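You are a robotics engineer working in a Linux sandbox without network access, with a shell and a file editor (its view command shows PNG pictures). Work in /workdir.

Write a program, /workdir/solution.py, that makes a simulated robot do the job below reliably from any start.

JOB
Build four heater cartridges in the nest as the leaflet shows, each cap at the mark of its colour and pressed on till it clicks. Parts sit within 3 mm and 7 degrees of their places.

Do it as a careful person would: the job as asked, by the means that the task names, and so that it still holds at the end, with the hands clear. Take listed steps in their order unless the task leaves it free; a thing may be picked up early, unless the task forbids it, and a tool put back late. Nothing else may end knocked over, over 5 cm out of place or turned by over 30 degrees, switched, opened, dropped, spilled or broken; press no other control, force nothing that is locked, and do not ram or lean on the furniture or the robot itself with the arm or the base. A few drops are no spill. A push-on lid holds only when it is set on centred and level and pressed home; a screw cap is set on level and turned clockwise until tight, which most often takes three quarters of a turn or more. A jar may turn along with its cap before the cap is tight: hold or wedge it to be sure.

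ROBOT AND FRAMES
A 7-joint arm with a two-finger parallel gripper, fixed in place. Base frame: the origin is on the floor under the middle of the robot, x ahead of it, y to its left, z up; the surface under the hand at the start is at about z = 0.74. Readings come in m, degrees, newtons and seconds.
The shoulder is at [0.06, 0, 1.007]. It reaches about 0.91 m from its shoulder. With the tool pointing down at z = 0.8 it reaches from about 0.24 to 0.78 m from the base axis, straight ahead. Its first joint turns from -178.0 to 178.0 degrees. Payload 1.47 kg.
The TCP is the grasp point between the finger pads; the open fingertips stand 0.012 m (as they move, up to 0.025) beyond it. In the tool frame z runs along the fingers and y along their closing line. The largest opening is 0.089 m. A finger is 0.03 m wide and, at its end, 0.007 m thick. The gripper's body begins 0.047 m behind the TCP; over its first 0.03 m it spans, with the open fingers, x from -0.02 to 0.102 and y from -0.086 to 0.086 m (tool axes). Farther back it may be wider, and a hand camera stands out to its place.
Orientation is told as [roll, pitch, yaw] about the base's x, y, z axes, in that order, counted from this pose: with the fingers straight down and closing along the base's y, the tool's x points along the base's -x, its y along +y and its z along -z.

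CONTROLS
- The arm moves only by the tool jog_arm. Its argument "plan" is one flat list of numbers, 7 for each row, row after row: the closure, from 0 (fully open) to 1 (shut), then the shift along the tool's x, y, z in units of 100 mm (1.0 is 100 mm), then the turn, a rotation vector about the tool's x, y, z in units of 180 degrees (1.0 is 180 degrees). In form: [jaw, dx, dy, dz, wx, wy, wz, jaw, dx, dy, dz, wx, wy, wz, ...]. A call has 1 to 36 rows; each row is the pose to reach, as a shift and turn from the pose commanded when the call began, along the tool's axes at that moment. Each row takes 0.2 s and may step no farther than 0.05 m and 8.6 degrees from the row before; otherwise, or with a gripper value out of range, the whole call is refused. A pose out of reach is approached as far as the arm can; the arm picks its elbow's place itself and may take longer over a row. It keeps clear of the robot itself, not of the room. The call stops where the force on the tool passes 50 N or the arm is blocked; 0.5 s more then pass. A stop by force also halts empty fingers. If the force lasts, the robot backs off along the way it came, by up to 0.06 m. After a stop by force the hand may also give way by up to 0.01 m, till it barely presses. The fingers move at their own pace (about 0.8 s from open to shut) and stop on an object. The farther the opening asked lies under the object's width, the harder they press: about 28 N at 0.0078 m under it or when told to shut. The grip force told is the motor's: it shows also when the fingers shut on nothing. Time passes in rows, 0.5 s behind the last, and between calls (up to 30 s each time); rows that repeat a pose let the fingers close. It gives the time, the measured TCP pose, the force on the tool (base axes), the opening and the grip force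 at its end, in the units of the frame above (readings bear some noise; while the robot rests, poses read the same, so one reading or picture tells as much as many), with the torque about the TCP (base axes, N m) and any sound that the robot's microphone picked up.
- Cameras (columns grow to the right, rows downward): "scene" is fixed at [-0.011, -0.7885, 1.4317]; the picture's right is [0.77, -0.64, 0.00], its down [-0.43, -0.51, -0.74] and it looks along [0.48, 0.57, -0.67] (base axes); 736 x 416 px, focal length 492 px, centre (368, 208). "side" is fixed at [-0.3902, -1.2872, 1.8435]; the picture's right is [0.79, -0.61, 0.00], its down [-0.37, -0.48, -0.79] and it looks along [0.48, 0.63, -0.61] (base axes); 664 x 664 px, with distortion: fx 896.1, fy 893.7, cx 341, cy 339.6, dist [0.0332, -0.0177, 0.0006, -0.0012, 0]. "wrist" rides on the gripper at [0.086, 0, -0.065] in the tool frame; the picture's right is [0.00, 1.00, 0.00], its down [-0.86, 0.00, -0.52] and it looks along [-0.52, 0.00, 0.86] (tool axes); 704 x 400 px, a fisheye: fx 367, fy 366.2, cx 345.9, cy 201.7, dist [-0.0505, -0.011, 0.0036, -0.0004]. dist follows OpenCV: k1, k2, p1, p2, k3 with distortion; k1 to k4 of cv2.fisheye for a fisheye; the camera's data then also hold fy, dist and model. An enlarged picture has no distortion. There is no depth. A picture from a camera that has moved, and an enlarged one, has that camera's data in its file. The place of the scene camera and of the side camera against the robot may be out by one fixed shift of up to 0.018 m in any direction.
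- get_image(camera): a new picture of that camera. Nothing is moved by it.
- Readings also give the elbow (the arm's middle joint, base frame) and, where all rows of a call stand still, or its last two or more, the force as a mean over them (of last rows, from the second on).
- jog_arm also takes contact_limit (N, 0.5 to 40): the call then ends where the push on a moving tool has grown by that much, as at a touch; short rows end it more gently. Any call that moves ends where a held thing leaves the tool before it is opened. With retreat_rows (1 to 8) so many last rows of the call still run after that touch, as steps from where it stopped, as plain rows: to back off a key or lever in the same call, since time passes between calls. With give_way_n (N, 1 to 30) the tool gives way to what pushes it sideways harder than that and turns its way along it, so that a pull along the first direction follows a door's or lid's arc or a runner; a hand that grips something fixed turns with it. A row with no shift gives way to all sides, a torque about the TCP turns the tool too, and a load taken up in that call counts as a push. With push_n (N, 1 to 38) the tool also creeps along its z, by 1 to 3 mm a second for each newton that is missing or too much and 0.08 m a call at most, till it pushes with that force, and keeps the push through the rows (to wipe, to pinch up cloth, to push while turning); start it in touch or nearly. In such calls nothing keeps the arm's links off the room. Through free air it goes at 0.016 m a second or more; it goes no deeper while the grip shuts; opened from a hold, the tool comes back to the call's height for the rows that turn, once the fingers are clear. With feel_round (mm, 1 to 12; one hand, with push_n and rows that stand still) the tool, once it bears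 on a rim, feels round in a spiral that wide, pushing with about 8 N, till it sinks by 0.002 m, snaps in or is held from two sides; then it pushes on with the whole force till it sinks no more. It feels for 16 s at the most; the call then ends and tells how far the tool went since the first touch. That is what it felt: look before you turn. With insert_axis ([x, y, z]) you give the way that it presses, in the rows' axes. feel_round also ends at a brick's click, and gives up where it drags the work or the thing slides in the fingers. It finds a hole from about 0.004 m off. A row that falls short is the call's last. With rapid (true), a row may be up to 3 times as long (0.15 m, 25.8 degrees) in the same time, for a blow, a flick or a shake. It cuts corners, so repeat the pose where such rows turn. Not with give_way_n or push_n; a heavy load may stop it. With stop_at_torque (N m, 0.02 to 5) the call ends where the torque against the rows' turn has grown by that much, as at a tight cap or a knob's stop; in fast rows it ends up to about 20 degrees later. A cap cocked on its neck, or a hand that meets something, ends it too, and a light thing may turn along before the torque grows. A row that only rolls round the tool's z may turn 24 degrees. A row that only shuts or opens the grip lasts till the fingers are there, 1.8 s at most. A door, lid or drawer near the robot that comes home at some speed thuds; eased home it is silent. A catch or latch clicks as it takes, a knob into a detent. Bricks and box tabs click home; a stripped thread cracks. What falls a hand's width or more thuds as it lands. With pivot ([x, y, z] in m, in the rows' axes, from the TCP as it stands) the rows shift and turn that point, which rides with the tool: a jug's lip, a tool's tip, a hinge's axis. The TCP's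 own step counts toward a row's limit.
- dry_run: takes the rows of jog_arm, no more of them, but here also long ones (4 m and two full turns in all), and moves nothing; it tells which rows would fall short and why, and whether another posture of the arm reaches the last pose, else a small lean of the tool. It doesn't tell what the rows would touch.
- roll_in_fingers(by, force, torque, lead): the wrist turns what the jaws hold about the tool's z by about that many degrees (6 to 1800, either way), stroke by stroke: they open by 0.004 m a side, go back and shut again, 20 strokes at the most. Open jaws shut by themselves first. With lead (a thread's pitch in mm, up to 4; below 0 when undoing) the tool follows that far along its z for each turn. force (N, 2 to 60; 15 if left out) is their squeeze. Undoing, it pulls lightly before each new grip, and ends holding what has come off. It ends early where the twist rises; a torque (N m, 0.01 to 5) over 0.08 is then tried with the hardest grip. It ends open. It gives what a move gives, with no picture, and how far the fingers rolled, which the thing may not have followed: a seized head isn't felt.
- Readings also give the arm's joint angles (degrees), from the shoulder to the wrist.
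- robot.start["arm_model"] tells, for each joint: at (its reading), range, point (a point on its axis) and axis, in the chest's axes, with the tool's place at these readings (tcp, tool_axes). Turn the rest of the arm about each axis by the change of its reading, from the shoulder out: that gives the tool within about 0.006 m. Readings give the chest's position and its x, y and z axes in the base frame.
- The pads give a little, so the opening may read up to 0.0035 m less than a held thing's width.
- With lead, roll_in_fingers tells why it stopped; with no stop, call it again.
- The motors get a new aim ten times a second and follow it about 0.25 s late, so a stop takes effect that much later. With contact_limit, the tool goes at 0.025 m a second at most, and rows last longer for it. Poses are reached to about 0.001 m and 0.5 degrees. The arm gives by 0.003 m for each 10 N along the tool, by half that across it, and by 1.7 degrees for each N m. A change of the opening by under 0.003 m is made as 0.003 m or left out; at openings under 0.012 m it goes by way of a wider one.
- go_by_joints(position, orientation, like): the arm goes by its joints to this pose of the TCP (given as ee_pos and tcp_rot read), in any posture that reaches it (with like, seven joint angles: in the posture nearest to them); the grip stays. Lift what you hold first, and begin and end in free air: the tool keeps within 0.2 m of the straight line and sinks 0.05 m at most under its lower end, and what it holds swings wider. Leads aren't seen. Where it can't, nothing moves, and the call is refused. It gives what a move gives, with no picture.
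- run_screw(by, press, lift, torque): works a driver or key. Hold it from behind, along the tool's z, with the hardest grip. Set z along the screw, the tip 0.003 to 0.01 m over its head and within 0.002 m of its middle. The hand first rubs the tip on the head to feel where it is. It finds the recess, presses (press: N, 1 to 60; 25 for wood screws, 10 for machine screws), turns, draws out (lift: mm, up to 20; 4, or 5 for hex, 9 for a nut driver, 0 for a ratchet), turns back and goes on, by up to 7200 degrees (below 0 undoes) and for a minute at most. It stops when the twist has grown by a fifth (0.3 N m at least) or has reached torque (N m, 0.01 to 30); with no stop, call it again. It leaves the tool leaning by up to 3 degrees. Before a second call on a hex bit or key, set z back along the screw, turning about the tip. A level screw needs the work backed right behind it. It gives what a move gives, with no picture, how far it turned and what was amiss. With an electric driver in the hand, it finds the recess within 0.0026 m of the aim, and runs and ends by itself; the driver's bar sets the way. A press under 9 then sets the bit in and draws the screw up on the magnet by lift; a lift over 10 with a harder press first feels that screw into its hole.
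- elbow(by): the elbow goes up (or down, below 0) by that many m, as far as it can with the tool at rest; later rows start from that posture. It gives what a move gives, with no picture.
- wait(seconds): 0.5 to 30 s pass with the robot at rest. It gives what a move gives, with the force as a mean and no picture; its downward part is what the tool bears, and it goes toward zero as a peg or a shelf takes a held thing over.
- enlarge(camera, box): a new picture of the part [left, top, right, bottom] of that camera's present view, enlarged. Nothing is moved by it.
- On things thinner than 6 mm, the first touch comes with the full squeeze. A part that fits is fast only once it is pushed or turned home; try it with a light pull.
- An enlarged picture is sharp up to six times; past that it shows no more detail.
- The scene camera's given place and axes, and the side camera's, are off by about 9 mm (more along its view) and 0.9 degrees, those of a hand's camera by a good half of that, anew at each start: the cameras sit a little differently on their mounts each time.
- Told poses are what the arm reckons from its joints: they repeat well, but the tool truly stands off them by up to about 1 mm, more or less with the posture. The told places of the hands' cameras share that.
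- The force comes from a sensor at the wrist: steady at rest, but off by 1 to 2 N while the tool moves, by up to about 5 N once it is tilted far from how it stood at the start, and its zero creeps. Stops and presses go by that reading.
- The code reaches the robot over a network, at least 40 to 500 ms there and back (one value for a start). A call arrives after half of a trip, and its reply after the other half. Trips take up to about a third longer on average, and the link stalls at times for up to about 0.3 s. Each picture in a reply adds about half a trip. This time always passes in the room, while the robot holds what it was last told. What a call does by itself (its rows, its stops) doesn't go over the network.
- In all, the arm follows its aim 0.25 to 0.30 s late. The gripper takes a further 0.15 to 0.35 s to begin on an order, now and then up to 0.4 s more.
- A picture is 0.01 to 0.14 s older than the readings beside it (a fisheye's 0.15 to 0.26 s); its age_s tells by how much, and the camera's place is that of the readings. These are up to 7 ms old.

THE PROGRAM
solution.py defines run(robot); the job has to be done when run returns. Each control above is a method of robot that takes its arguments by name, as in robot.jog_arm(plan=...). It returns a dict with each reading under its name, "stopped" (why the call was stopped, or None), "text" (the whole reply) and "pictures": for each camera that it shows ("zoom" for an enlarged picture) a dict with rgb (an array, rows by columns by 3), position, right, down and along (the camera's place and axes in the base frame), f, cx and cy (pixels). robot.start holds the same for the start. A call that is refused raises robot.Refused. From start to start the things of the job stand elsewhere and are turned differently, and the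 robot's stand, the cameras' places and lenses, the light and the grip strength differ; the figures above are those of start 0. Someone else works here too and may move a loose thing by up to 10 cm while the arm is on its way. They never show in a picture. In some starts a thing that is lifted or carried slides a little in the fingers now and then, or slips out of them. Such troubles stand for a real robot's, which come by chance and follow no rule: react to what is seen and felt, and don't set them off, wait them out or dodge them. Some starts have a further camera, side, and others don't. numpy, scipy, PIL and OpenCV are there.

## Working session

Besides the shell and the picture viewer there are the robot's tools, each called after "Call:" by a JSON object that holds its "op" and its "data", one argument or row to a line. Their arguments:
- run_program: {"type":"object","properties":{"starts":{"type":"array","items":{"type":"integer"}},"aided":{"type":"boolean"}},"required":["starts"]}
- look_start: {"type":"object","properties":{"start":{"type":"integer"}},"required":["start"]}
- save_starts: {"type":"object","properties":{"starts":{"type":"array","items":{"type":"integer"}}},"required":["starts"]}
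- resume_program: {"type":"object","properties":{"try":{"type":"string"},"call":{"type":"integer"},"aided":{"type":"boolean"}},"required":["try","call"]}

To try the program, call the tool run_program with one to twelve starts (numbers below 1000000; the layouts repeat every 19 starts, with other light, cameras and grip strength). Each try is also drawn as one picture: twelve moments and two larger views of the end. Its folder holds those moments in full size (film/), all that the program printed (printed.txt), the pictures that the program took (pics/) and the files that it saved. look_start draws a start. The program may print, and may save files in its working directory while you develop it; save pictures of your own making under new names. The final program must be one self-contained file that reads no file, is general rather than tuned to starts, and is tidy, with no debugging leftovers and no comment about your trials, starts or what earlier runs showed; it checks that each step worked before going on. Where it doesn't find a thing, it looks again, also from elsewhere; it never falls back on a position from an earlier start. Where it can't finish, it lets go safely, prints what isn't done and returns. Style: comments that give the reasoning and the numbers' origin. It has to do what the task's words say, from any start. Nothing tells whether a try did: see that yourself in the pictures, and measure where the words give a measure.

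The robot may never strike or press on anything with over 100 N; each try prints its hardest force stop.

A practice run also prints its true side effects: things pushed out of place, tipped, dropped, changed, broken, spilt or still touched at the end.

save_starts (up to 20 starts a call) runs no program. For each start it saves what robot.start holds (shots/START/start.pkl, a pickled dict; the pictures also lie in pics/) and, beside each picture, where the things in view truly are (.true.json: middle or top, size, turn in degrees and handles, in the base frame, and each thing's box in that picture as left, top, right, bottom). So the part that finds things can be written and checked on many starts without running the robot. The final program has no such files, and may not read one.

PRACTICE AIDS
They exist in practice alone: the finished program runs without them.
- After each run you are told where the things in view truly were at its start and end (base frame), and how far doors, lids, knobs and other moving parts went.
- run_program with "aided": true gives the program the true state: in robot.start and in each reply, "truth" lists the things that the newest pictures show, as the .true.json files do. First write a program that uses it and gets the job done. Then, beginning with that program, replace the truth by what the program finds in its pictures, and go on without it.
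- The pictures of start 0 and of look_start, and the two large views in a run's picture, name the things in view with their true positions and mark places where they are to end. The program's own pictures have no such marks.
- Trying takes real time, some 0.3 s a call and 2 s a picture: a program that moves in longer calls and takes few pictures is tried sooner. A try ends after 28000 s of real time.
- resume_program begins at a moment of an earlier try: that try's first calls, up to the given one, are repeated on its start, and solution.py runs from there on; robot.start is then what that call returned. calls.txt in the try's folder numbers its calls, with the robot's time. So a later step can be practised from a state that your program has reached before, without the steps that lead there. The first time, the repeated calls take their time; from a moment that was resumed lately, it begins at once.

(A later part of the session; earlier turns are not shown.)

Call:
{"op": "run_program", "data": {
  "starts": [9,10,12,13,14],
  "aided": true
}}

```text
start 9: the program ran to its end; ended at 468 s after 250 calls; force stops 0; side effects: none; picture: runs/019_start9/film.png
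truly, at the start (base frame, m): large shell middle [0.255, 0.524, 0.775], turned -40.0 degrees; large wick middle [0.206, 0.465, 0.766], turned -40.0 degrees; large unit middle [0.616, 0.391, 0.75], turned -126.0 degrees; brass contact middle [0.608, 0.018, 0.75], turned -42.0 degrees; large shell middle [0.299, 0.491, 0.775], turned -40.0 degrees; large wick middle [0.245, 0.427, 0.766], turned -40.0 degrees; large unit middle [0.854, 0.193, 0.75], turned 53.0 degrees; brass contact middle [0.644, -0.024, 0.75], turned -42.0 degrees; large shell middle [0.336, 0.451, 0.775], turned -40.0 degrees; large wick middle [0.285, 0.391, 0.766], turned -40.0 degrees; large unit middle [0.54, 0.113, 0.75], turned -83.0 degrees; brass contact middle [0.687, -0.056, 0.75], turned -42.0 degrees; large shell middle [0.381, 0.421, 0.775], turned -40.0 degrees; large wick middle [0.331, 0.361, 0.766], turned -40.0 degrees; large unit middle [0.681, 0.293, 0.75], turned 18.0 degrees; brass contact middle [0.728, -0.092, 0.75], turned -42.0 degrees
truly, at the end (base frame, m): 
4 green shell: the arm was stopped on its way: stopped in row 1: the arm was blocked (arm near the robot's body)
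Not done: the arm was stopped on its way: stopped in row 1: the arm was blocked (arm near the robot's body); t [548s cpu 116s 458 MB]

start 10: the program ran to its end; ended at 1361 s after 588 calls; force stops 0; side effects: none; picture: runs/019_start10/film.png
truly, at the start (base frame, m): large shell middle [0.164, 0.498, 0.775], turned -33.0 degrees; large wick middle [0.122, 0.434, 0.766], turned -33.0 degrees; large unit middle [0.787, -0.101, 0.75], turned 95.0 degrees; brass contact middle [0.512, 0.097, 0.75], turned -60.0 degrees; large shell middle [0.211, 0.472, 0.775], turned -33.0 degrees; large wick middle [0.165, 0.401, 0.766], turned -33.0 degrees; large unit middle [0.546, 0.273, 0.771], turned -126.0 degrees; brass contact middle [0.533, 0.046, 0.75], turned -60.0 degrees; large shell middle [0.252, 0.436, 0.775], turned -33.0 degrees; large wick middle [0.21, 0.37, 0.766], turned -33.0 degrees; large unit middle [0.535, 0.376, 0.75], turned 93.0 degrees; brass contact middle [0.564, 0.002, 0.75], turned -60.0 degrees; large shell middle [0.301, 0.412, 0.775], turned -33.0 degrees; large wick middle [0.259, 0.347, 0.766], turned -33.0 degrees; large unit middle [0.843, -0.004, 0.75], turned -1.0 degrees; brass contact middle [0.591, -0.045, 0.75], turned -60.0 degrees
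truly, at the end (base frame, m): large shell middle [0.164, 0.498, 0.775], turned -33.0 degrees; large wick middle [0.122, 0.434, 0.766], turned -33.0 degrees; large unit middle [0.787, -0.101, 0.75], turned 95.0 degrees; brass contact middle [0.512, 0.097, 0.75], turned -60.0 degrees; large shell middle [-0.04, 0.56, 0.771], turned 0.0 degrees; large wick middle [0.165, 0.401, 0.766], turned -33.0 degrees; large unit middle [0.546, 0.273, 0.771], turned -126.0 degrees; brass contact middle [0.533, 0.046, 0.75], turned -60.0 degrees; large shell middle [0.252, 0.436, 0.775], turned -33.0 degrees; large wick middle [0.21, 0.37, 0.766], turned -33.0 degrees; large unit middle [0.535, 0.376, 0.75], turned 93.0 degrees; brass contact middle [0.564, 0.002, 0.75], turned -60.0 degrees; large shell middle [0.537, 0.231, 0.777], turned -65.0 degrees; large wick middle [0.259, 0.347, 0.766], turned -33.0 degrees; large unit middle [0.843, -0.004, 0.75], turned -1.0 degrees; brass contact middle [0.591, -0.045, 0.75], turned -60.0 degrees
4 green shell: the arm was stopped on its way: stopped in row 5: the arm was blocked (arm near the robot's body)
Not done: the green shell is not in after 10 attempts [1606s cpu 568s 734 MB]

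start 12: the program ran to its end; ended at 2662 s after 1594 calls; force stops 0; side effects: none; picture: runs/019_start12/film.png
truly, at the start (base frame, m): large shell middle [0.228, 0.552, 0.775], turned -42.0 degrees; large wick middle [0.177, 0.495, 0.766], turned -42.0 degrees; large unit middle [0.415, 0.194, 0.75], turned 87.0 degrees; brass contact middle [0.612, -0.036, 0.75], turned -40.0 degrees; large shell middle [0.27, 0.518, 0.775], turned -42.0 degrees; large wick middle [0.214, 0.456, 0.766], turned -42.0 degrees; large unit middle [0.637, 0.197, 0.75], turned 38.0 degrees; brass contact middle [0.649, -0.076, 0.75], turned -40.0 degrees; large shell middle [0.306, 0.477, 0.775], turned -42.0 degrees; large wick middle [0.253, 0.419, 0.766], turned -42.0 degrees; large unit middle [0.438, 0.089, 0.75], turned -57.0 degrees; brass contact middle [0.694, -0.107, 0.75], turned -40.0 degrees; large shell middle [0.35, 0.446, 0.775], turned -42.0 degrees; large wick middle [0.298, 0.387, 0.766], turned -42.0 degrees; large unit middle [0.568, 0.336, 0.75], turned -159.0 degrees; brass contact middle [0.736, -0.141, 0.75], turned -40.0 degrees
truly, at the end (base frame, m): large shell middle [0.45, 0.318, 0.777], turned 119.0 degrees; large wick middle [0.573, 0.195, 0.77], turned -101.0 degrees; large unit middle [0.491, 0.278, 0.792], turned 8.0 degrees; brass contact middle [0.491, 0.278, 0.817], turned -9.0 degrees; large shell middle [0.491, 0.278, 0.777], turned -82.0 degrees; large wick middle [0.45, 0.318, 0.77], turned -61.0 degrees; large unit middle [0.45, 0.318, 0.792], turned 149.0 degrees; brass contact middle [0.551, 0.198, 0.778], turned 144.0 degrees; large shell middle [0.532, 0.237, 0.777], turned -70.0 degrees; large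 wick middle [0.49, 0.278, 0.77], turned -75.0 degrees; large unit middle [0.532, 0.237, 0.792], turned 21.0 degrees; brass contact middle [0.532, 0.238, 0.817], turned -1.0 degrees; large shell middle [0.573, 0.196, 0.777], turned -79.0 degrees; large wick middle [0.532, 0.237, 0.77], turned -80.0 degrees; large unit middle [0.573, 0.195, 0.792], turned 78.0 degrees; brass contact middle [0.573, 0.195, 0.817], turned -101.0 degrees
16 red contact: the contact is no longer where it was seen; looking again
Not done: the red contact is not in after 10 attempts [2894s cpu 793s 789 MB]

start 13: the program ran to its end; ended at 2381 s after 1420 calls; force stops 0; side effects: none; picture: runs/019_start13/film.png
truly, at the start (base frame, m): large shell middle [0.433, 0.169, 0.775], turned -84.0 degrees; large wick middle [0.357, 0.161, 0.766], turned -84.0 degrees; large unit middle [0.586, -0.038, 0.75], turned -104.0 degrees; brass contact middle [0.321, -0.379, 0.75], turned -87.0 degrees; large shell middle [0.442, 0.116, 0.775], turned -84.0 degrees; large wick middle [0.358, 0.107, 0.766], turned -84.0 degrees; large unit middle [0.495, -0.449, 0.75], turned 31.0 degrees; brass contact middle [0.316, -0.434, 0.75], turned -87.0 degrees; large shell middle [0.44, 0.061, 0.775], turned -84.0 degrees; large wick middle [0.362, 0.053, 0.766], turned -84.0 degrees; large unit middle [0.551, -0.284, 0.75], turned -46.0 degrees; brass contact middle [0.324, -0.487, 0.75], turned -87.0 degrees; large shell middle [0.452, 0.008, 0.775], turned -84.0 degrees; large wick middle [0.375, 0.0, 0.766], turned -84.0 degrees; large unit middle [0.655, -0.506, 0.75], turned 85.0 degrees; brass contact middle [0.328, -0.541, 0.75], turned -87.0 degrees
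truly, at the end (base frame, m): large shell middle [0.493, -0.093, 0.777], turned -114.0 degrees; large wick middle [0.493, -0.094, 0.77], turned -114.0 degrees; large unit middle [0.494, -0.209, 0.792], turned 45.0 degrees; brass contact middle [0.399, -0.352, 0.75], turned 103.0 degrees; large shell middle [0.493, -0.209, 0.777], turned -135.0 degrees; large wick middle [0.494, -0.208, 0.77], turned 20.0 degrees; large unit middle [0.493, -0.267, 0.792], turned 160.0 degrees; brass contact middle [0.494, -0.209, 0.817], turned -57.0 degrees; large shell middle [0.493, -0.267, 0.777], turned -9.0 degrees; large wick middle [0.493, -0.15, 0.77], turned -115.0 degrees; large unit middle [0.493, -0.094, 0.792], turned 156.0 degrees; brass contact middle [0.493, -0.267, 0.817], turned -57.0 degrees; large shell middle [0.493, -0.151, 0.777], turned -102.0 degrees; large wick middle [0.492, -0.267, 0.77], turned -170.0 degrees; large unit middle [0.493, -0.151, 0.792], turned 126.0 degrees; brass contact middle [0.493, -0.151, 0.817], turned -48.0 degrees
11 red contact: the fingers met something 7 mm short of the contact; looking again
Not done: there is no room or reach to take the contact [2746s cpu 879s 729 MB]

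start 14: the program ran to its end; ended at 1072 s after 679 calls; force stops 0; side effects: none; picture: runs/019_start14/film.png
truly, at the start (base frame, m): large shell middle [0.176, 0.576, 0.775], turned -51.0 degrees; large wick middle [0.116, 0.527, 0.766], turned -51.0 degrees; large unit middle [0.366, 0.171, 0.75], turned -1.0 degrees; brass contact middle [0.491, 0.072, 0.75], turned -49.0 degrees; large shell middle [0.212, 0.535, 0.775], turned -51.0 degrees; large wick middle [0.147, 0.483, 0.766], turned -51.0 degrees; large unit middle [0.412, 0.051, 0.755], turned -50.0 degrees; brass contact middle [0.522, 0.027, 0.75], turned -49.0 degrees; large shell middle [0.241, 0.489, 0.775], turned -51.0 degrees; large wick middle [0.18, 0.44, 0.766], turned -51.0 degrees; large unit middle [0.772, 0.166, 0.75], turned 140.0 degrees; brass contact middle [0.561, -0.01, 0.75], turned -49.0 degrees; large shell middle [0.28, 0.451, 0.775], turned -51.0 degrees; large wick middle [0.219, 0.402, 0.766], turned -51.0 degrees; large unit middle [0.745, 0.286, 0.75], turned -157.0 degrees; brass contact middle [0.597, -0.05, 0.75], turned -49.0 degrees
truly, at the end (base frame, m): large shell middle [0.461, 0.307, 0.777], turned -89.0 degrees; large wick middle [0.378, 0.39, 0.77], turned -90.0 degrees; large unit middle [0.42, 0.348, 0.792], turned 112.0 degrees; brass contact middle [0.491, 0.072, 0.75], turned -49.0 degrees; large shell middle [0.42, 0.348, 0.777], turned -81.0 degrees; large wick middle [0.461, 0.307, 0.77], turned -99.0 degrees; large unit middle [0.502, 0.266, 0.792], turned -164.0 degrees; brass contact middle [0.522, 0.027, 0.75], turned -49.0 degrees; large shell middle [0.379, 0.39, 0.777], turned -71.0 degrees; large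 wick middle [0.42, 0.348, 0.77], turned -92.0 degrees; large unit middle [0.555, 0.377, 0.75], turned -100.0 degrees; brass contact middle [0.561, -0.01, 0.75], turned -49.0 degrees; large shell middle [0.502, 0.266, 0.777], turned -78.0 degrees; large wick middle [0.502, 0.265, 0.77], turned 45.0 degrees; large unit middle [0.461, 0.307, 0.792], turned 144.0 degrees; brass contact middle [0.597, -0.05, 0.75], turned -49.0 degrees
6 red unit: the unit is not in the fingers; looking again
Not done: there is no room or reach to take the unit [1140s cpu 210s 497 MB]
```

```bash
cd /workdir && cut -c1-175 runs/019_start9/log.txt | tail -50; echo; grep -v "inspect" runs/019_start10/log.txt | cut -c1-175 | head -50
```

```text
  #6 t127 seated shell fit 0.24 p [0.6056 0.227  0.8061] off-vertical 0.0 off [-2.1 -4.3 -1.7]
  #7 t127 seated shell fit 0.23 p [0.6068 0.2305 0.8212] off-vertical 0.0 off [-0.9 -0.8 13.4]
  #8 t188 inspect shell fit 0.69 p [0.547  0.237  0.7847] off-vertical 89.7 
stock shell:0.69,0.66,0.70,0.65 wick:0.64,0.66,0.61,0.58 unit:0.62,0.54,0.56,0.50 contact:0.62,0.53,0.57,0.54 cap:0.76,0.67,0.68,0.70 57s nest [0.5462 0.2927 0.7698] err [ 1. 
shell blue: at [0.547  0.237  0.7847] [-0.96  0.29  0.01] fit 0.69 tilt 60 [ 8.  0. 11.] cost 0.4 lay 1.1
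  #9 t200 pick shell fit 0.66 p [0.5481 0.237  0.7847] off-vertical 89.7 
    grip 28.9 27.0 f [ 0.   -0.5   0.61]
    go_by_joints no: it found no way there; nothing moved [0.064 0.525 0.963] [ -0.  60. -90.] [ 89.   1.  -0. 154.  -1. -35.   1.]
    open? 246 244
  #10 t229 inspect shell fit 0.63 p [0.0628 0.5401 0.7399] off-vertical 179.7 
shell blue: at [0.0628 0.5401 0.7399] [ 0. -0. -1.] fit 0.63 tilt -120 [-46.   0.  42.] cost 1.1 lay 13.2
  #11 t241 pick shell fit 0.65 p [0.0627 0.5408 0.7399] off-vertical 179.7 
    grip 28.9 26.8 f [-0.75 -0.09 -0.34]
    go_by_joints no: it found no way there; nothing moved [0.444 0.111 0.959] [ -0. -30.  90.] [  1. -14.  -0. 137.  35.  61.  73.]
  #12 t269 inspect shell fit 0.56 p [0.4434 0.171  0.7549] off-vertical 89.5 
shell blue: at [0.4434 0.171  0.7549] [0.01 1.   0.01] fit 0.56 tilt 60 [35.  0.  0.] cost 0.6 lay 1.4
  #13 t279 pick shell fit 0.81 p [0.4439 0.1709 0.7549] off-vertical 89.5 
    grip 28.5 27.0 f [0.03 0.3  0.59]
    open? 133 253
  #14 t307 inspect shell fit 0.71 p [0.1181 0.583  0.8019] off-vertical 0.4 
shell blue: at [0.1181 0.583  0.8019] [-0.01  0.    1.  ] fit 0.71 tilt -0 [0. 0. 7.] cost 0.0 
  #15 t312 pick shell fit 0.85 p [0.1182 0.5825 0.8007] off-vertical 0.4 
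    open? 63 144
    grip 28.5 27.5 f [-0.19  0.25  0.26]
  #16 t326 held shell fit 0.81 p [0.608  0.2285 0.8444] off-vertical 0.1 hand [-0.8  0.6  7.1] 
  #17 t326 target bore fit 0.88 p [0.6073 0.2312 0.7698] off-vertical 0.0 
    lowered: short -0.5 aim-bore [-0.4 -0.1] err [0.3 0.4] f [-1.6 -0.5  3. ] []
  #18 t330 held shell fit 0.81 p [0.6077 0.2309 0.8074] off-vertical 0.1 hand [-0.3  0.5  6.6] 
  #19 t335 seated shell fit 0.89 p [0.6082 0.2306 0.8071] off-vertical 0.0 off [ 0.4 -0.6 -0.7]
shell green: at [0.2991 0.4918 0.809 ] [0. 0. 1.] fit 0.66 tilt -0 [0. 0. 7.] cost 0.0 
  #20 t339 pick shell fit 0.92 p [0.2992 0.4914 0.8059] off-vertical 0.0 
    open? 67 144
    grip 28.5 27.1 f [-0.24  0.32  0.21]
DROPPED shell 0.67 [0.538 0.293 0.925]
green shell: the shell is not in the fingers; looking again
  #21 t359 seated shell fit 0.18 p [0.5658 0.2714 0.8162] off-vertical 0.0 off [-0.9 -0.8  8.4]
  #22 t359 seated shell fit 0.21 p [0.5663 0.2724 0.8228] off-vertical 0.0 off [-0.4  0.2 15. ]
  #23 t420 inspect shell fit 0.72 p [0.3541 0.491  0.7583] off-vertical 90.3 
  #24 t430 inspect shell fit 0.65 p [0.3424 0.4427 0.7583] off-vertical 90.5 
stock shell:0.65,0.72,0.65 wick:0.58,0.66,0.61,0.64 unit:0.62,0.54,0.56,0.50 contact:0.53,0.62,0.54,0.57 cap:0.76,0.67,0.68,0.70 61s nest [0.5462 0.2927 0.7698] err [ 1.  -5.8
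shell green: at [0.3424 0.4427 0.7583] [ 0.82 -0.57 -0.01] fit 0.65 tilt 70 [37.  0. 10.] cost 2.8 lay 1.9
  #25 t442 pick shell fit 0.72 p [0.3423 0.4433 0.7583] off-vertical 90.5 
    grip 28.5 27.0 f [-0.48  0.43 -0.2 ]
    go_by_joints no: it found no way there; nothing moved [0.043 0.542 0.973] [  0.  70. 170.] [115.  42.  -0.  75. -55. 109. 129.]
    STOP 464.5 stopped in row 1: the arm was blocked (arm near the robot's body); the commanded pose is now the measured one
green shell: the arm was stopped on its way: stopped in row 1: the arm was blocked (arm near the robot's body); the commanded pose is now the measured one; looking again
    STOP 465.5 stopped in row 2: the arm was blocked (arm near the robot's body); the commanded pose is now the measured one
    STOP 466.5 stopped in row 1: the arm was blocked (arm near the robot's body); the commanded pose is now the measured one
Not done: the arm was stopped on its way: stopped in row 1: the arm was blocked (arm near the robot's body); the commanded pose is now the measured one
    STOP 467.4 stopped in row 1: the arm was blocked (arm near the robot's body); the commanded pose is now the measured one

stock shell:0.67,0.58,0.55,0.52 wick:0.50,0.46,0.42 unit:0.48,0.47,0.55 contact:0.78,0.49,0.46,0.44 cap:0.74,0.65,0.64,0.54 346s nest [0.4754 0.2923 0.7698] err [-2.5 -3.6 -1.
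shell blue: at [0.2999 0.4124 0.8086] [0. 0. 1.] fit 0.67 tilt -0 [0. 0. 7.] cost 0.0 
  #16 t264 pick shell fit 0.89 p [0.3005 0.4119 0.8048] off-vertical 0.0 
    open? 72 183
    grip 28.8 27.4 f [-0.31 -0.08  0.18]
  #17 t277 held shell fit 0.80 p [0.5383 0.2279 0.844 ] off-vertical 0.1 hand [0.  0.7 7.6] 
  #18 t277 target bore fit 0.85 p [0.5371 0.2304 0.7698] off-vertical 0.0 
    lowered: short 20.8 aim-bore [ 0.1 -0.4] err [0.3 0.2] f [-0.4 -0.7 -0.3] []
  #19 t284 held shell fit 0.81 p [0.5376 0.2306 0.8435] off-vertical 0.9 hand [0.2 0.7 7.2] 
  #20 t284 target bore fit 0.84 p [0.537  0.23   0.7698] off-vertical 0.0 
    lowered: short -0.9 aim-bore [ 0.  -0.7] err [-0.2 -0.2] f [-1.6 -0.9  3.3] []
  #21 t288 held shell fit 0.77 p [0.537  0.2305 0.8073] off-vertical 0.1 hand [0.4 0.7 6.9] 
  #22 t294 seated shell fit 0.88 p [0.5372 0.2307 0.8072] off-vertical 0.0 off [ 0.2 -0.1 -0.6]
shell green: at [0.21   0.4719 0.8094] [0. 0. 1.] fit 0.58 tilt -0 [0. 0. 7.] cost 0.0 
  #23 t298 pick shell fit 0.87 p [0.2104 0.4712 0.8055] off-vertical 0.0 
    open? 87 220
    grip 28.4 27.4 f [-0.23 -0.26  0.33]
DROPPED shell 0.73 [0.488 0.278 0.916]
green shell: the shell is not in the fingers; looking again
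  #24 t318 seated shell fit 0.18 p [0.5014 0.2795 0.8036] off-vertical 0.0 off [ 5.4  7.7 -4.2]
  #25 t318 seated shell fit 0.20 p [0.4958 0.2716 0.8244] off-vertical 0.0 off [-0.1 -0.2 16.6]
stock shell:0.49,0.55,0.52 wick:0.61,0.50,0.46,0.42 unit:0.47,0.55,0.48 contact:0.55,0.49,0.46,0.44 cap:0.74,0.64,0.65,0.54 183s nest [0.4754 0.2923 0.7698] err [-2.5 -3.6 -1.
shell green: at [0.2874 0.4399 0.7528] [-0.49  0.87  0.  ] fit 0.49 tilt 90 [31.  0. 18.] cost 2.3 lay 3.9
  #37 t498 pick shell fit 0.45 p [0.2885 0.4385 0.7528] off-vertical 89.9 
    grip 28.4 27.1 f [-0.15 -0.11  0.25]
    go_by_joints no: it found no way there; nothing moved [-0.029  0.536  0.976] [  0.  77. 180.] [124.  44.   0.  77. -60. 111. 130.]
    open? 192 254
shell green: at [-0.0241  0.5355  0.7398] [-0. -0. -1.] fit 0.83 tilt 130 [41.  0. 50.] cost 0.4 lay 13.9
  #39 t542 pick shell fit 0.53 p [-0.0246  0.5342  0.7398] off-vertical 179.9 
    grip 28.8 26.9 f [-0.23  0.07  0.03]
shell green: at [0.0458 0.5806 0.7543] [-0.01  1.   -0.  ] fit 0.61 tilt 70 [16.  0. 13.] cost 0.5 lay 1.9
  #41 t579 pick shell fit 0.65 p [0.046  0.5805 0.7543] off-vertical 90.1 
    grip 28.4 26.9 f [-0.01  0.07  0.07]
    go_by_joints no: it found no way there; nothing moved [0.03  0.583 0.952] [  0.  70. 180.] [115.  44.   0.  76. -60. 100. 127.]
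    STOP 590.9 stopped in row 12: the arm was blocked (arm near the robot's body); the commanded pose is now the measured one
green shell: the arm was stopped on its way: stopped in row 12: the arm was blocked (arm near the robot's body); the commanded pose is now the measured one; looking again
    go_by_joints no: it found no way there; nothing moved [0.03  0.583 0.887] [  0.  70. 180.] [115.  50.  -0.  76. -59.  97. 132.]
    open? 255 255
  #43 t617 seated shell fit 0.39 p [0.5023 0.2783 0.8015] off-vertical 0.0 off [ 6.3  6.6 -6.3]
  #44 t617 seated shell fit 0.23 p [0.4955 0.2706 0.823 ] off-vertical 0.0 off [-0.4 -1.2 15.2]
    open? 255 254
stock shell:0.71,0.55,0.52 wick:0.60,0.77,0.50,0.46 unit:0.47,0.55,0.48 contact:0.82,0.49,0.44,0.46 cap:0.74,0.64,0.65,0.54 268s nest [0.4754 0.2923 0.7698] err [-2.5 -3.6 -1.
shell green: at [0.0472 0.5821 0.7399] [-0.01 -0.   -1.  ] fit 0.71 tilt -120 [-46.   0.  42.] cost 1.1 lay 13.2
  #61 t865 pick shell fit 0.80 p [0.0475 0.5825 0.7399] off-vertical 179.7 
    grip 28.4 27.6 f [-0.52 -0.55  0.07]
    go_by_joints no: it found no way there; nothing moved [0.404 0.129 0.957] [ -0. -30.  90.] [  4. -22.   0. 144.  35.  60.  76.]
shell green: at [0.4033 0.1871 0.7543] [ 0.01  1.   -0.  ] fit 0.59 tilt 80 [ 9.  0. 14.] cost 0.1 lay 2.6
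  #63 t906 pick shell fit 0.75 p [0.4038 0.1874 0.7543] off-vertical 90.2 
    grip 28.4 27.4 f [-0.26  0.05  0.11]
    go_by_joints no: it found no way there; nothing moved [-0.056  0.557  0.958] [  -0.   80. -170.] [126.  45.  -0.  80. -66. 105. 130.]
```

```bash
cd /workdir && wc -l dev/p*.py dev/debug.py && cat build.sh
```

```text
  144 dev/p1_parts.py
  178 dev/p2_arm.py
  244 dev/p3_view.py
  102 dev/p4_nest.py
  224 dev/p5_bench.py
  261 dev/p6_plan.py
  529 dev/p7_build.py
   71 dev/debug.py
 1753 total
#!/bin/bash
# build.sh: development build; build.sh final: without the development lines; build.sh NAME: with experiment dev/x_NAME.py
cd /workdir
if [ "$1" = final ]; then cat dev/p[0-9]_*.py | grep -v '#DEV$' > solution.py; else cat dev/p[0-9]_*.py dev/debug.py ${1:+dev/x_$1.py} > solution.py; fi
python3 -c "import ast;ast.parse(open('solution.py').read())" && wc -l solution.py
```

```bash
cd /workdir && cat dev/p1_parts.py dev/p2_arm.py
```

```text
"""Builds four heater cartridges in the nest, in the leaflet's order: shells,
wicks, heater units, brass contacts, caps.

All seeing is done with the wrist camera. It is first calibrated on the nest's
colour marks; after that every part is found by fitting its known outline to
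the edges in a picture: where it lies, again in the fingers, and once more in
its place. Lengths are in m and angles in degrees unless a name says otherwise.
"""
import itertools
from dataclasses import dataclass, replace
from functools import lru_cache

import cv2
import numpy as np
from scipy import ndimage
from scipy.optimize import least_squares
from scipy.spatial.transform import Rotation

MM = 0.001
X, Y, UP = np.eye(3)

# ---------------------------------------------------------------------------
# The things of the job. Sizes were measured in calibrated, enlarged pictures.
# ---------------------------------------------------------------------------
BENCH = 0.74                   # as the task tells it; the calibration measures it anew
NEST_HEIGHT = 30 * MM          # the nest's top over the bench
MARK_RISE = 0.6 * MM           # the colour marks are stuck on top of that
MARK_SIDES = np.array([15, 33]) * MM
MARK_AREA = MARK_SIDES.prod()
PITCH = 58 * MM                # from bore to bore
BORE_BEHIND_MARK = 30 * MM
NEST_HALF_LENGTH = 120 * MM
NEST_TABS = 9 * MM             # the height of the screwed-down tabs at its ends
NEST_FRONT, NEST_BACK = -42 * MM, 30 * MM      # its long sides, from the bores
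TRAY_FLOOR, TRAY_RIM = 4 * MM, 16 * MM
BOX_HEIGHT = 0.12
HUES = {"red": 0, "yellow": 23, "green": 65, "blue": 112}    # OpenCV's 0..180


@dataclass(frozen=True)
class Shape:
    """A turned part. Its sizes are in mm along the axis, from its lower end."""
    name: str
    rings: tuple        # (place, radius) of each circular edge
    barrels: tuple      # (from, to, radius) of each cylinder
    mark: float = 0     # the place on the axis that stands for the part's position
    seat: float = 0     # how high the mark is over the nest's top when built in
    grips: tuple = ()   # (place that the fingers take, how far they reach past it, its width); the usual one first
    squeeze: float = 0  # how far under that width they are told to close
    push: float = 0     # the force in N at which lowering it into its place is broken off
    rise: float = 90    # the axis's elevation when the part lies ready
    toppled: float = 0  # and when it lies on its side
    hollow: float = 0   # the radius of the hole that one can see through
    squash: float = 1   # the share of its width that the jaws leave a soft part

    @property
    def below(self):
        """From the mark down to the lower end."""
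        return self.mark * MM

    @property
    def to_middle(self):
        """From the mark down to the middle."""
        return self.below - max(barrel[1] for barrel in self.barrels) * MM / 2

    @property
    def radius(self):
        return max(barrel[2] for barrel in self.barrels) * MM

    def over_lowest(self, rise):
        """How high the mark is over the lowest point, with the axis at this elevation."""
        sin, cos = np.sin(np.radians(rise)), np.cos(np.radians(rise))
        return MM * max(radius * cos + (self.mark - place) * sin
                        for *ends, radius in self.barrels for place in ends)

    def spine(self, p, axis):
        """Points 2 mm apart along the axis, and the part's radius at each."""
        places = [(place, radius) for low, high, radius in self.barrels
                  for place in np.linspace(low, high, int((high - low) / 2) + 2)]
        places, radii = np.array(places).T * MM
        return p + np.outer(places - self.below, axis), radii


# 8 mm under the width is the full grip; the wick is soft and so gets about 5 N.
# A shell may be pushed over its bore's chamfer, while unit and contact would swivel in the fingers.
SHELL = Shape("shell", rings=((62, 14.5), (62, 13.5), (0.4, 14.6)), barrels=((0, 62, 14.5),),
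              mark=62, seat=38, grips=((53, 9, 29), (31, 9, 29), (9, 9, 29)), squeeze=8, push=13, hollow=13.2)
WICK = Shape("wick", rings=((44, 11.2), (43, 12.2), (44, 5.0), (42.8, 3.8), (1, 12.3), (0, 5.0), (1.2, 3.8)),
             barrels=((0, 43, 12.2),), mark=44, seat=22, grips=((37, 8, 24.4), (24, 8, 24.4)), squeeze=7, push=5)
UNIT = Shape("unit", rings=((61.7, 11.7), (60.9, 12.5), (53.9, 12.5), (61.7, 3.2)),
             barrels=((3, 11, 1.6), (11, 42, 3.25), (53.8, 60.9, 12.5), (61.7, 82.3, 0.9), (82.3, 85, 0.55)),
             mark=57.3, seat=36.6, grips=((57.3, 9, 25),), squeeze=8, push=4, rise=12.3, toppled=12.3)
CONTACT = Shape("contact", rings=((12, 5.55), (10.8, 6.5), (12, 1.15), (2.4, 10), (0.2, 10.1), (0, 3.5)),
                barrels=((0, 2.4, 10), (2.4, 10.8, 6.45)), mark=12, seat=53,
                grips=((8.5, 3.7, 13), (1.2, 5, 20)), squeeze=8, push=4, toppled=-22)
CAP = Shape("cap", rings=((17, 15.3), (15.6, 16.7), (17, 7.1), (0.2, 16.8), (0, 15.2)), barrels=((0, 15.6, 16.7),),
            mark=17, seat=47, grips=((10.5, 6.5, 33.4), (5, 6.5, 33.4)), squeeze=8, push=7, hollow=7.1)
STEPS = (SHELL, WICK, UNIT, CONTACT, CAP)
# A bore's chamfered mouth, and the nest's body round it.
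BORE = Shape("bore", rings=((0, 16.2),), barrels=((-1, 0, 16.2),))
BLOCK = Shape("block", rings=(), barrels=((-26, 0, 29),), hollow=15.8)
WIRE_END = 28 * MM              # from a unit's mark to the tip of its wire
WIRE_TOP = UNIT.seat * MM + WIRE_END
CAP_PROUD = 5 * MM              # the most that a cap stands over its seat before it is pressed


class Trouble(Exception):
    """A step did not work out; the message says what was seen or felt."""


class GiveUp(Exception):
    """The job can't be finished; the message says why."""


def unit_vector(v):
    return v / np.maximum(np.linalg.norm(v, axis=-1, keepdims=True), 1e-12)


def turn(axis, degrees):
    return Rotation.from_rotvec(unit_vector(np.asarray(axis, float)) * np.radians(degrees)).as_matrix()


def heading(degrees, rise=0.0):
    """The direction with this azimuth and elevation."""
    a, e = np.radians(degrees), np.radians(rise)
    return np.array([np.cos(a) * np.cos(e), np.sin(a) * np.cos(e), np.sin(e)])


def azimuth(v):
    return np.degrees(np.arctan2(v[1], v[0]))


def angle_between(a, b):
    return np.degrees(np.arccos(np.clip(unit_vector(a) @ unit_vector(b), -1, 1)))


def at_height(p, z):
    return np.array([p[0], p[1], z])


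def apart(a, b):
    """Distance as seen from above."""
    return np.linalg.norm((np.asarray(a) - b)[..., :2], axis=-1)


# ---------------------------------------------------------------------------
# The arm and its gripper
# ---------------------------------------------------------------------------
FULL_OPENING = 89 * MM
FINGER_HALF_WIDTH = 15 * MM
FINGERS_DOWN = np.diag([-1.0, 1, -1])      # the tool's axes at roll, pitch and yaw 0


def fingertip(gap):
    """How far the fingertips stand beyond the TCP: they swing on 55 mm links
    (fitted to touches of the bench at five openings)."""
    return 25.1 * MM - 55 * MM + np.sqrt((55 * MM) ** 2 - (gap / 2 - 9.5 * MM) ** 2)


def finger_boxes(gap):
    """Corners, in the tool frame, of each finger's 7 mm blade and the thicker part behind it."""
    tip, boxes = fingertip(gap), []
    for thickness, front, back in ((7 * MM, 0, 22 * MM), (16 * MM, 22 * MM, 75 * MM)):
        for inner in (gap / 2, -gap / 2 - thickness):
            boxes.append((np.array([-FINGER_HALF_WIDTH, inner, tip - back]),
                          np.array([FINGER_HALF_WIDTH, inner + thickness, tip - front])))
    return boxes


def roll_pitch_yaw(R):
    """The tool's axes as the robot tells them. The yaw is taken out first, so that level fingers are no special case."""
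    R = R @ FINGERS_DOWN
    yaw = azimuth(R[:, 0])
    R = turn(UP, -yaw) @ R
    return np.degrees([np.arctan2(-R[1, 2], R[1, 1]), np.arctan2(-R[2, 0], R[0, 0])]).tolist() + [float(yaw)]


def hand_facing(camera_azimuth, lean=0.0):
    """The tool's axes with the fingers down, or leaning toward the camera's side."""
    return turn(UP, camera_azimuth) @ turn(Y, -lean) @ np.diag([1.0, -1, -1])


class Kinematics:
    """The arm's model, worked for many poses at once."""

    def __init__(self, start):
        model = start["arm_model"]
        chest, origin = np.array(start["chest axes"]).T, np.array(start["chest position"])
        self.at, self.limits = np.radians(model["at"]), np.radians(model["range"])
        self.points = np.array(model["point"]) @ chest.T + origin
        self.axes = unit_vector(np.array(model["axis"]) @ chest.T)
        self.tcp = chest @ model["tcp"] + origin
        self.tool = Rotation.from_matrix(chest @ np.array(model["tool_axes"]).T).as_matrix()
        self.shoulder = self.points[1]
        bends = np.outer(np.linspace(0, 1, 50), np.eye(7)[3])
        self.span = np.linalg.norm(self.forward(bends)[2][:, 5] - self.shoulder, axis=1).max()

    def forward(self, q):
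        """The tool's places and axes, and each joint's point and axis."""
        R, shift = np.tile(np.eye(3), (len(q), 1, 1)), np.zeros((len(q), 3))
        points, axes = [], []
        for i, (point, axis) in enumerate(zip(self.points, self.axes)):
            points.append(R @ point + shift)
            axes.append(R @ axis)
            R = R @ Rotation.from_rotvec(np.outer(q[:, i] - self.at[i], axis)).as_matrix()
            shift = points[-1] - R @ point
        return R @ self.tcp + shift, R @ self.tool, np.stack(points, 1), np.stack(axes, 1)

    def solve(self, p, R):
        """For each pose the easiest joint angles with the elbow up, their strain
        (inf: out of reach) and the wrist's place."""
        postures = [self.descend(p, R, wrist_bend) for wrist_bend in (1.0, -0.8)]
        q, strain, wrist = (np.array(values) for values in zip(*postures))
        easier = np.argmin(strain, axis=0), np.arange(len(p))
        return q[easier], strain[easier], wrist[easier]

    def descend(self, p, R, wrist_bend):
        """Damped least squares from the posture that faces each pose."""
        outward = np.arctan2(*(p - self.shoulder)[:, 1::-1].T)
        facing = np.arctan2(-R[:, 0, 1], R[:, 1, 1]) + np.pi
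        q = np.tile([0, 0.3, 0, 1.8, 0, wrist_bend, 0], (len(p), 1))
        q[:, 0], q[:, 6] = outward, ((outward - facing + np.pi) % (2 * np.pi) - np.pi) * (wrist_bend > 0)
        low, high = self.limits.T + np.radians([[6], [-6]])
        for step in range(36):
            now_p, now_R, points, axes = self.forward(q)
            # 0.3 m of miss counts like one radian.
            miss = np.c_[p - now_p, 0.3 * Rotation.from_matrix(R @ now_R.transpose(0, 2, 1)).as_rotvec()]
            J = np.concatenate([np.cross(axes, now_p[:, None] - points), 0.3 * axes], 2)
            elbow_up = np.diag(np.eye(7)[2]) * (2e-3 if step < 28 else 0)
            change = np.linalg.solve(J @ J.transpose(0, 2, 1) + elbow_up + 3e-4 * np.eye(7),
                                     J @ miss[..., None] - (q @ elbow_up)[..., None])[..., 0]
            change *= 0.4 / np.maximum(np.abs(change).max(1, keepdims=True), 0.4)
            q = np.clip(q + change, low, high)
        wrist = points[:, 5]
        slack = self.span - np.linalg.norm(wrist - self.shoulder, axis=1)
        from_column = apart(wrist, self.shoulder)
        strain = (0.12 * (q[:, [2, 4, 6]] ** 2).sum(1) + 0.5 * (q[:, 5] < 0)
                  + 3 * np.maximum(0, 0.4 - np.minimum(q - low, high - q)).sum(1)
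                  + 30 * np.maximum(0, 0.05 - slack) + 20 * np.maximum(0, 0.25 - from_column))
        # The model is good to 6 mm; wrist and column are each about 65 mm in radius.
        reached = (np.linalg.norm(miss, axis=1) < 2 * MM) & (slack > 4 * MM) & (from_column > 0.18)
        return q, np.where(reached, strain, np.inf), wrist


class Arm:
    """Moves by absolute poses, counted in the frame that the wrist camera is told in."""
    ROW_SHIFT, ROW_TURN, ROWS = 45 * MM, 8.0, 32      # a little under jog_arm's limits

    def __init__(self, robot):
        self.robot, self.model = robot, Kinematics(robot.start)
        self.reading_offset = np.zeros(3)
        self.sounds = []
        self.read(robot.start)
        self.opening = self.gap

    def read(self, reply):
        self.p = np.array(reply["ee_pos"]) - self.reading_offset
        self.R = Rotation.from_euler("xyz", reply["tcp_rot"], degrees=True).as_matrix() @ FINGERS_DOWN
        self.joints = np.radians(reply["joint angles"])
        self.force = np.array(reply.get("mean force", reply["force"]))
        self.gap, self.grip_force = reply["finger_gap"], reply["grasp_force"]
        if reply.get("heard"):
            self.sounds.append(str(reply["heard"]))
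        return reply["stopped"]

    def agree_with(self, view):
        """The TCP reading and the camera's told place differ by up to 1 mm; aiming goes by the camera."""
        self.reading_offset += self.p - view.tool_p
        self.p, self.R = view.tool_p, view.tool_R

    def rows(self, poses):
        jaw = np.clip(1 - self.opening / FULL_OPENING, 0, 1)
        return [float(x) for p, R in poses for x in
                (jaw, *((p - self.p) @ self.R / 0.1), *(Rotation.from_matrix(self.R.T @ R).as_rotvec() / np.pi))]

    def line(self, p, R, start):
        """Poses one row apart on the straight way from start to a pose."""
        from_p, from_R = start
        twist = Rotation.from_matrix(from_R.T @ R).as_rotvec()
        count = 1 + int(max(np.linalg.norm(p - from_p) / self.ROW_SHIFT,
                            np.degrees(np.linalg.norm(twist)) / self.ROW_TURN))
        return [(from_p + t * (p - from_p), from_R @ Rotation.from_rotvec(t * twist).as_matrix())
                for t in np.arange(1, count + 1) / count]

    def follow(self, corners, **options):
        """Runs straight from pose to pose; gives the reason if the move was stopped."""
        poses = [(self.p, self.R)]
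        for corner in corners:
            poses += self.line(*corner, start=poses[-1])
        for first in range(1, len(poses), self.ROWS):
            some = poses[first:first + self.ROWS]
            if len(self.line(*some[0], start=(self.p, self.R))) > 1:
                return "the arm fell short"
            # The last row is repeated, so that the arm has settled for a picture.
            stopped = self.read(self.robot.jog_arm(plan=self.rows(some + some[-1:]), **options))
            if stopped:
                return stopped
        return None

    def move(self, p, R=None, **options):
        return self.follow([(p, self.R if R is None else R)], **options)

    def set_opening(self, opening):
        self.opening = opening
        # A soft part that gives way can set off the robot's alarm for a lost part, which ends the call early.
        for _ in range(3):
            if not self.read(self.robot.jog_arm(plan=self.rows([(self.p, self.R)] * 3))):
                break

    def joint_path(self, q, count=14):
        """The tool's places and axes while the joints run evenly to these angles."""
        return self.model.forward(np.linspace(self.joints, q, count))[:2]

    def swing(self, p, R, q):
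        """Goes through free air into the posture q. Rows alone would let the elbow wander off."""
        try:
            return self.read(self.robot.go_by_joints(position=(p + self.reading_offset).tolist(),
                                                     orientation=roll_pitch_yaw(R), like=np.degrees(q).tolist()))
        except self.robot.Refused:
            # Straight across instead, turning as the joints would so that none runs into its stop.
            turns = self.joint_path(q)[1]
            return self.follow(zip(np.linspace(self.p, p, len(turns))[1:], [*turns[1:-1], R]))
```

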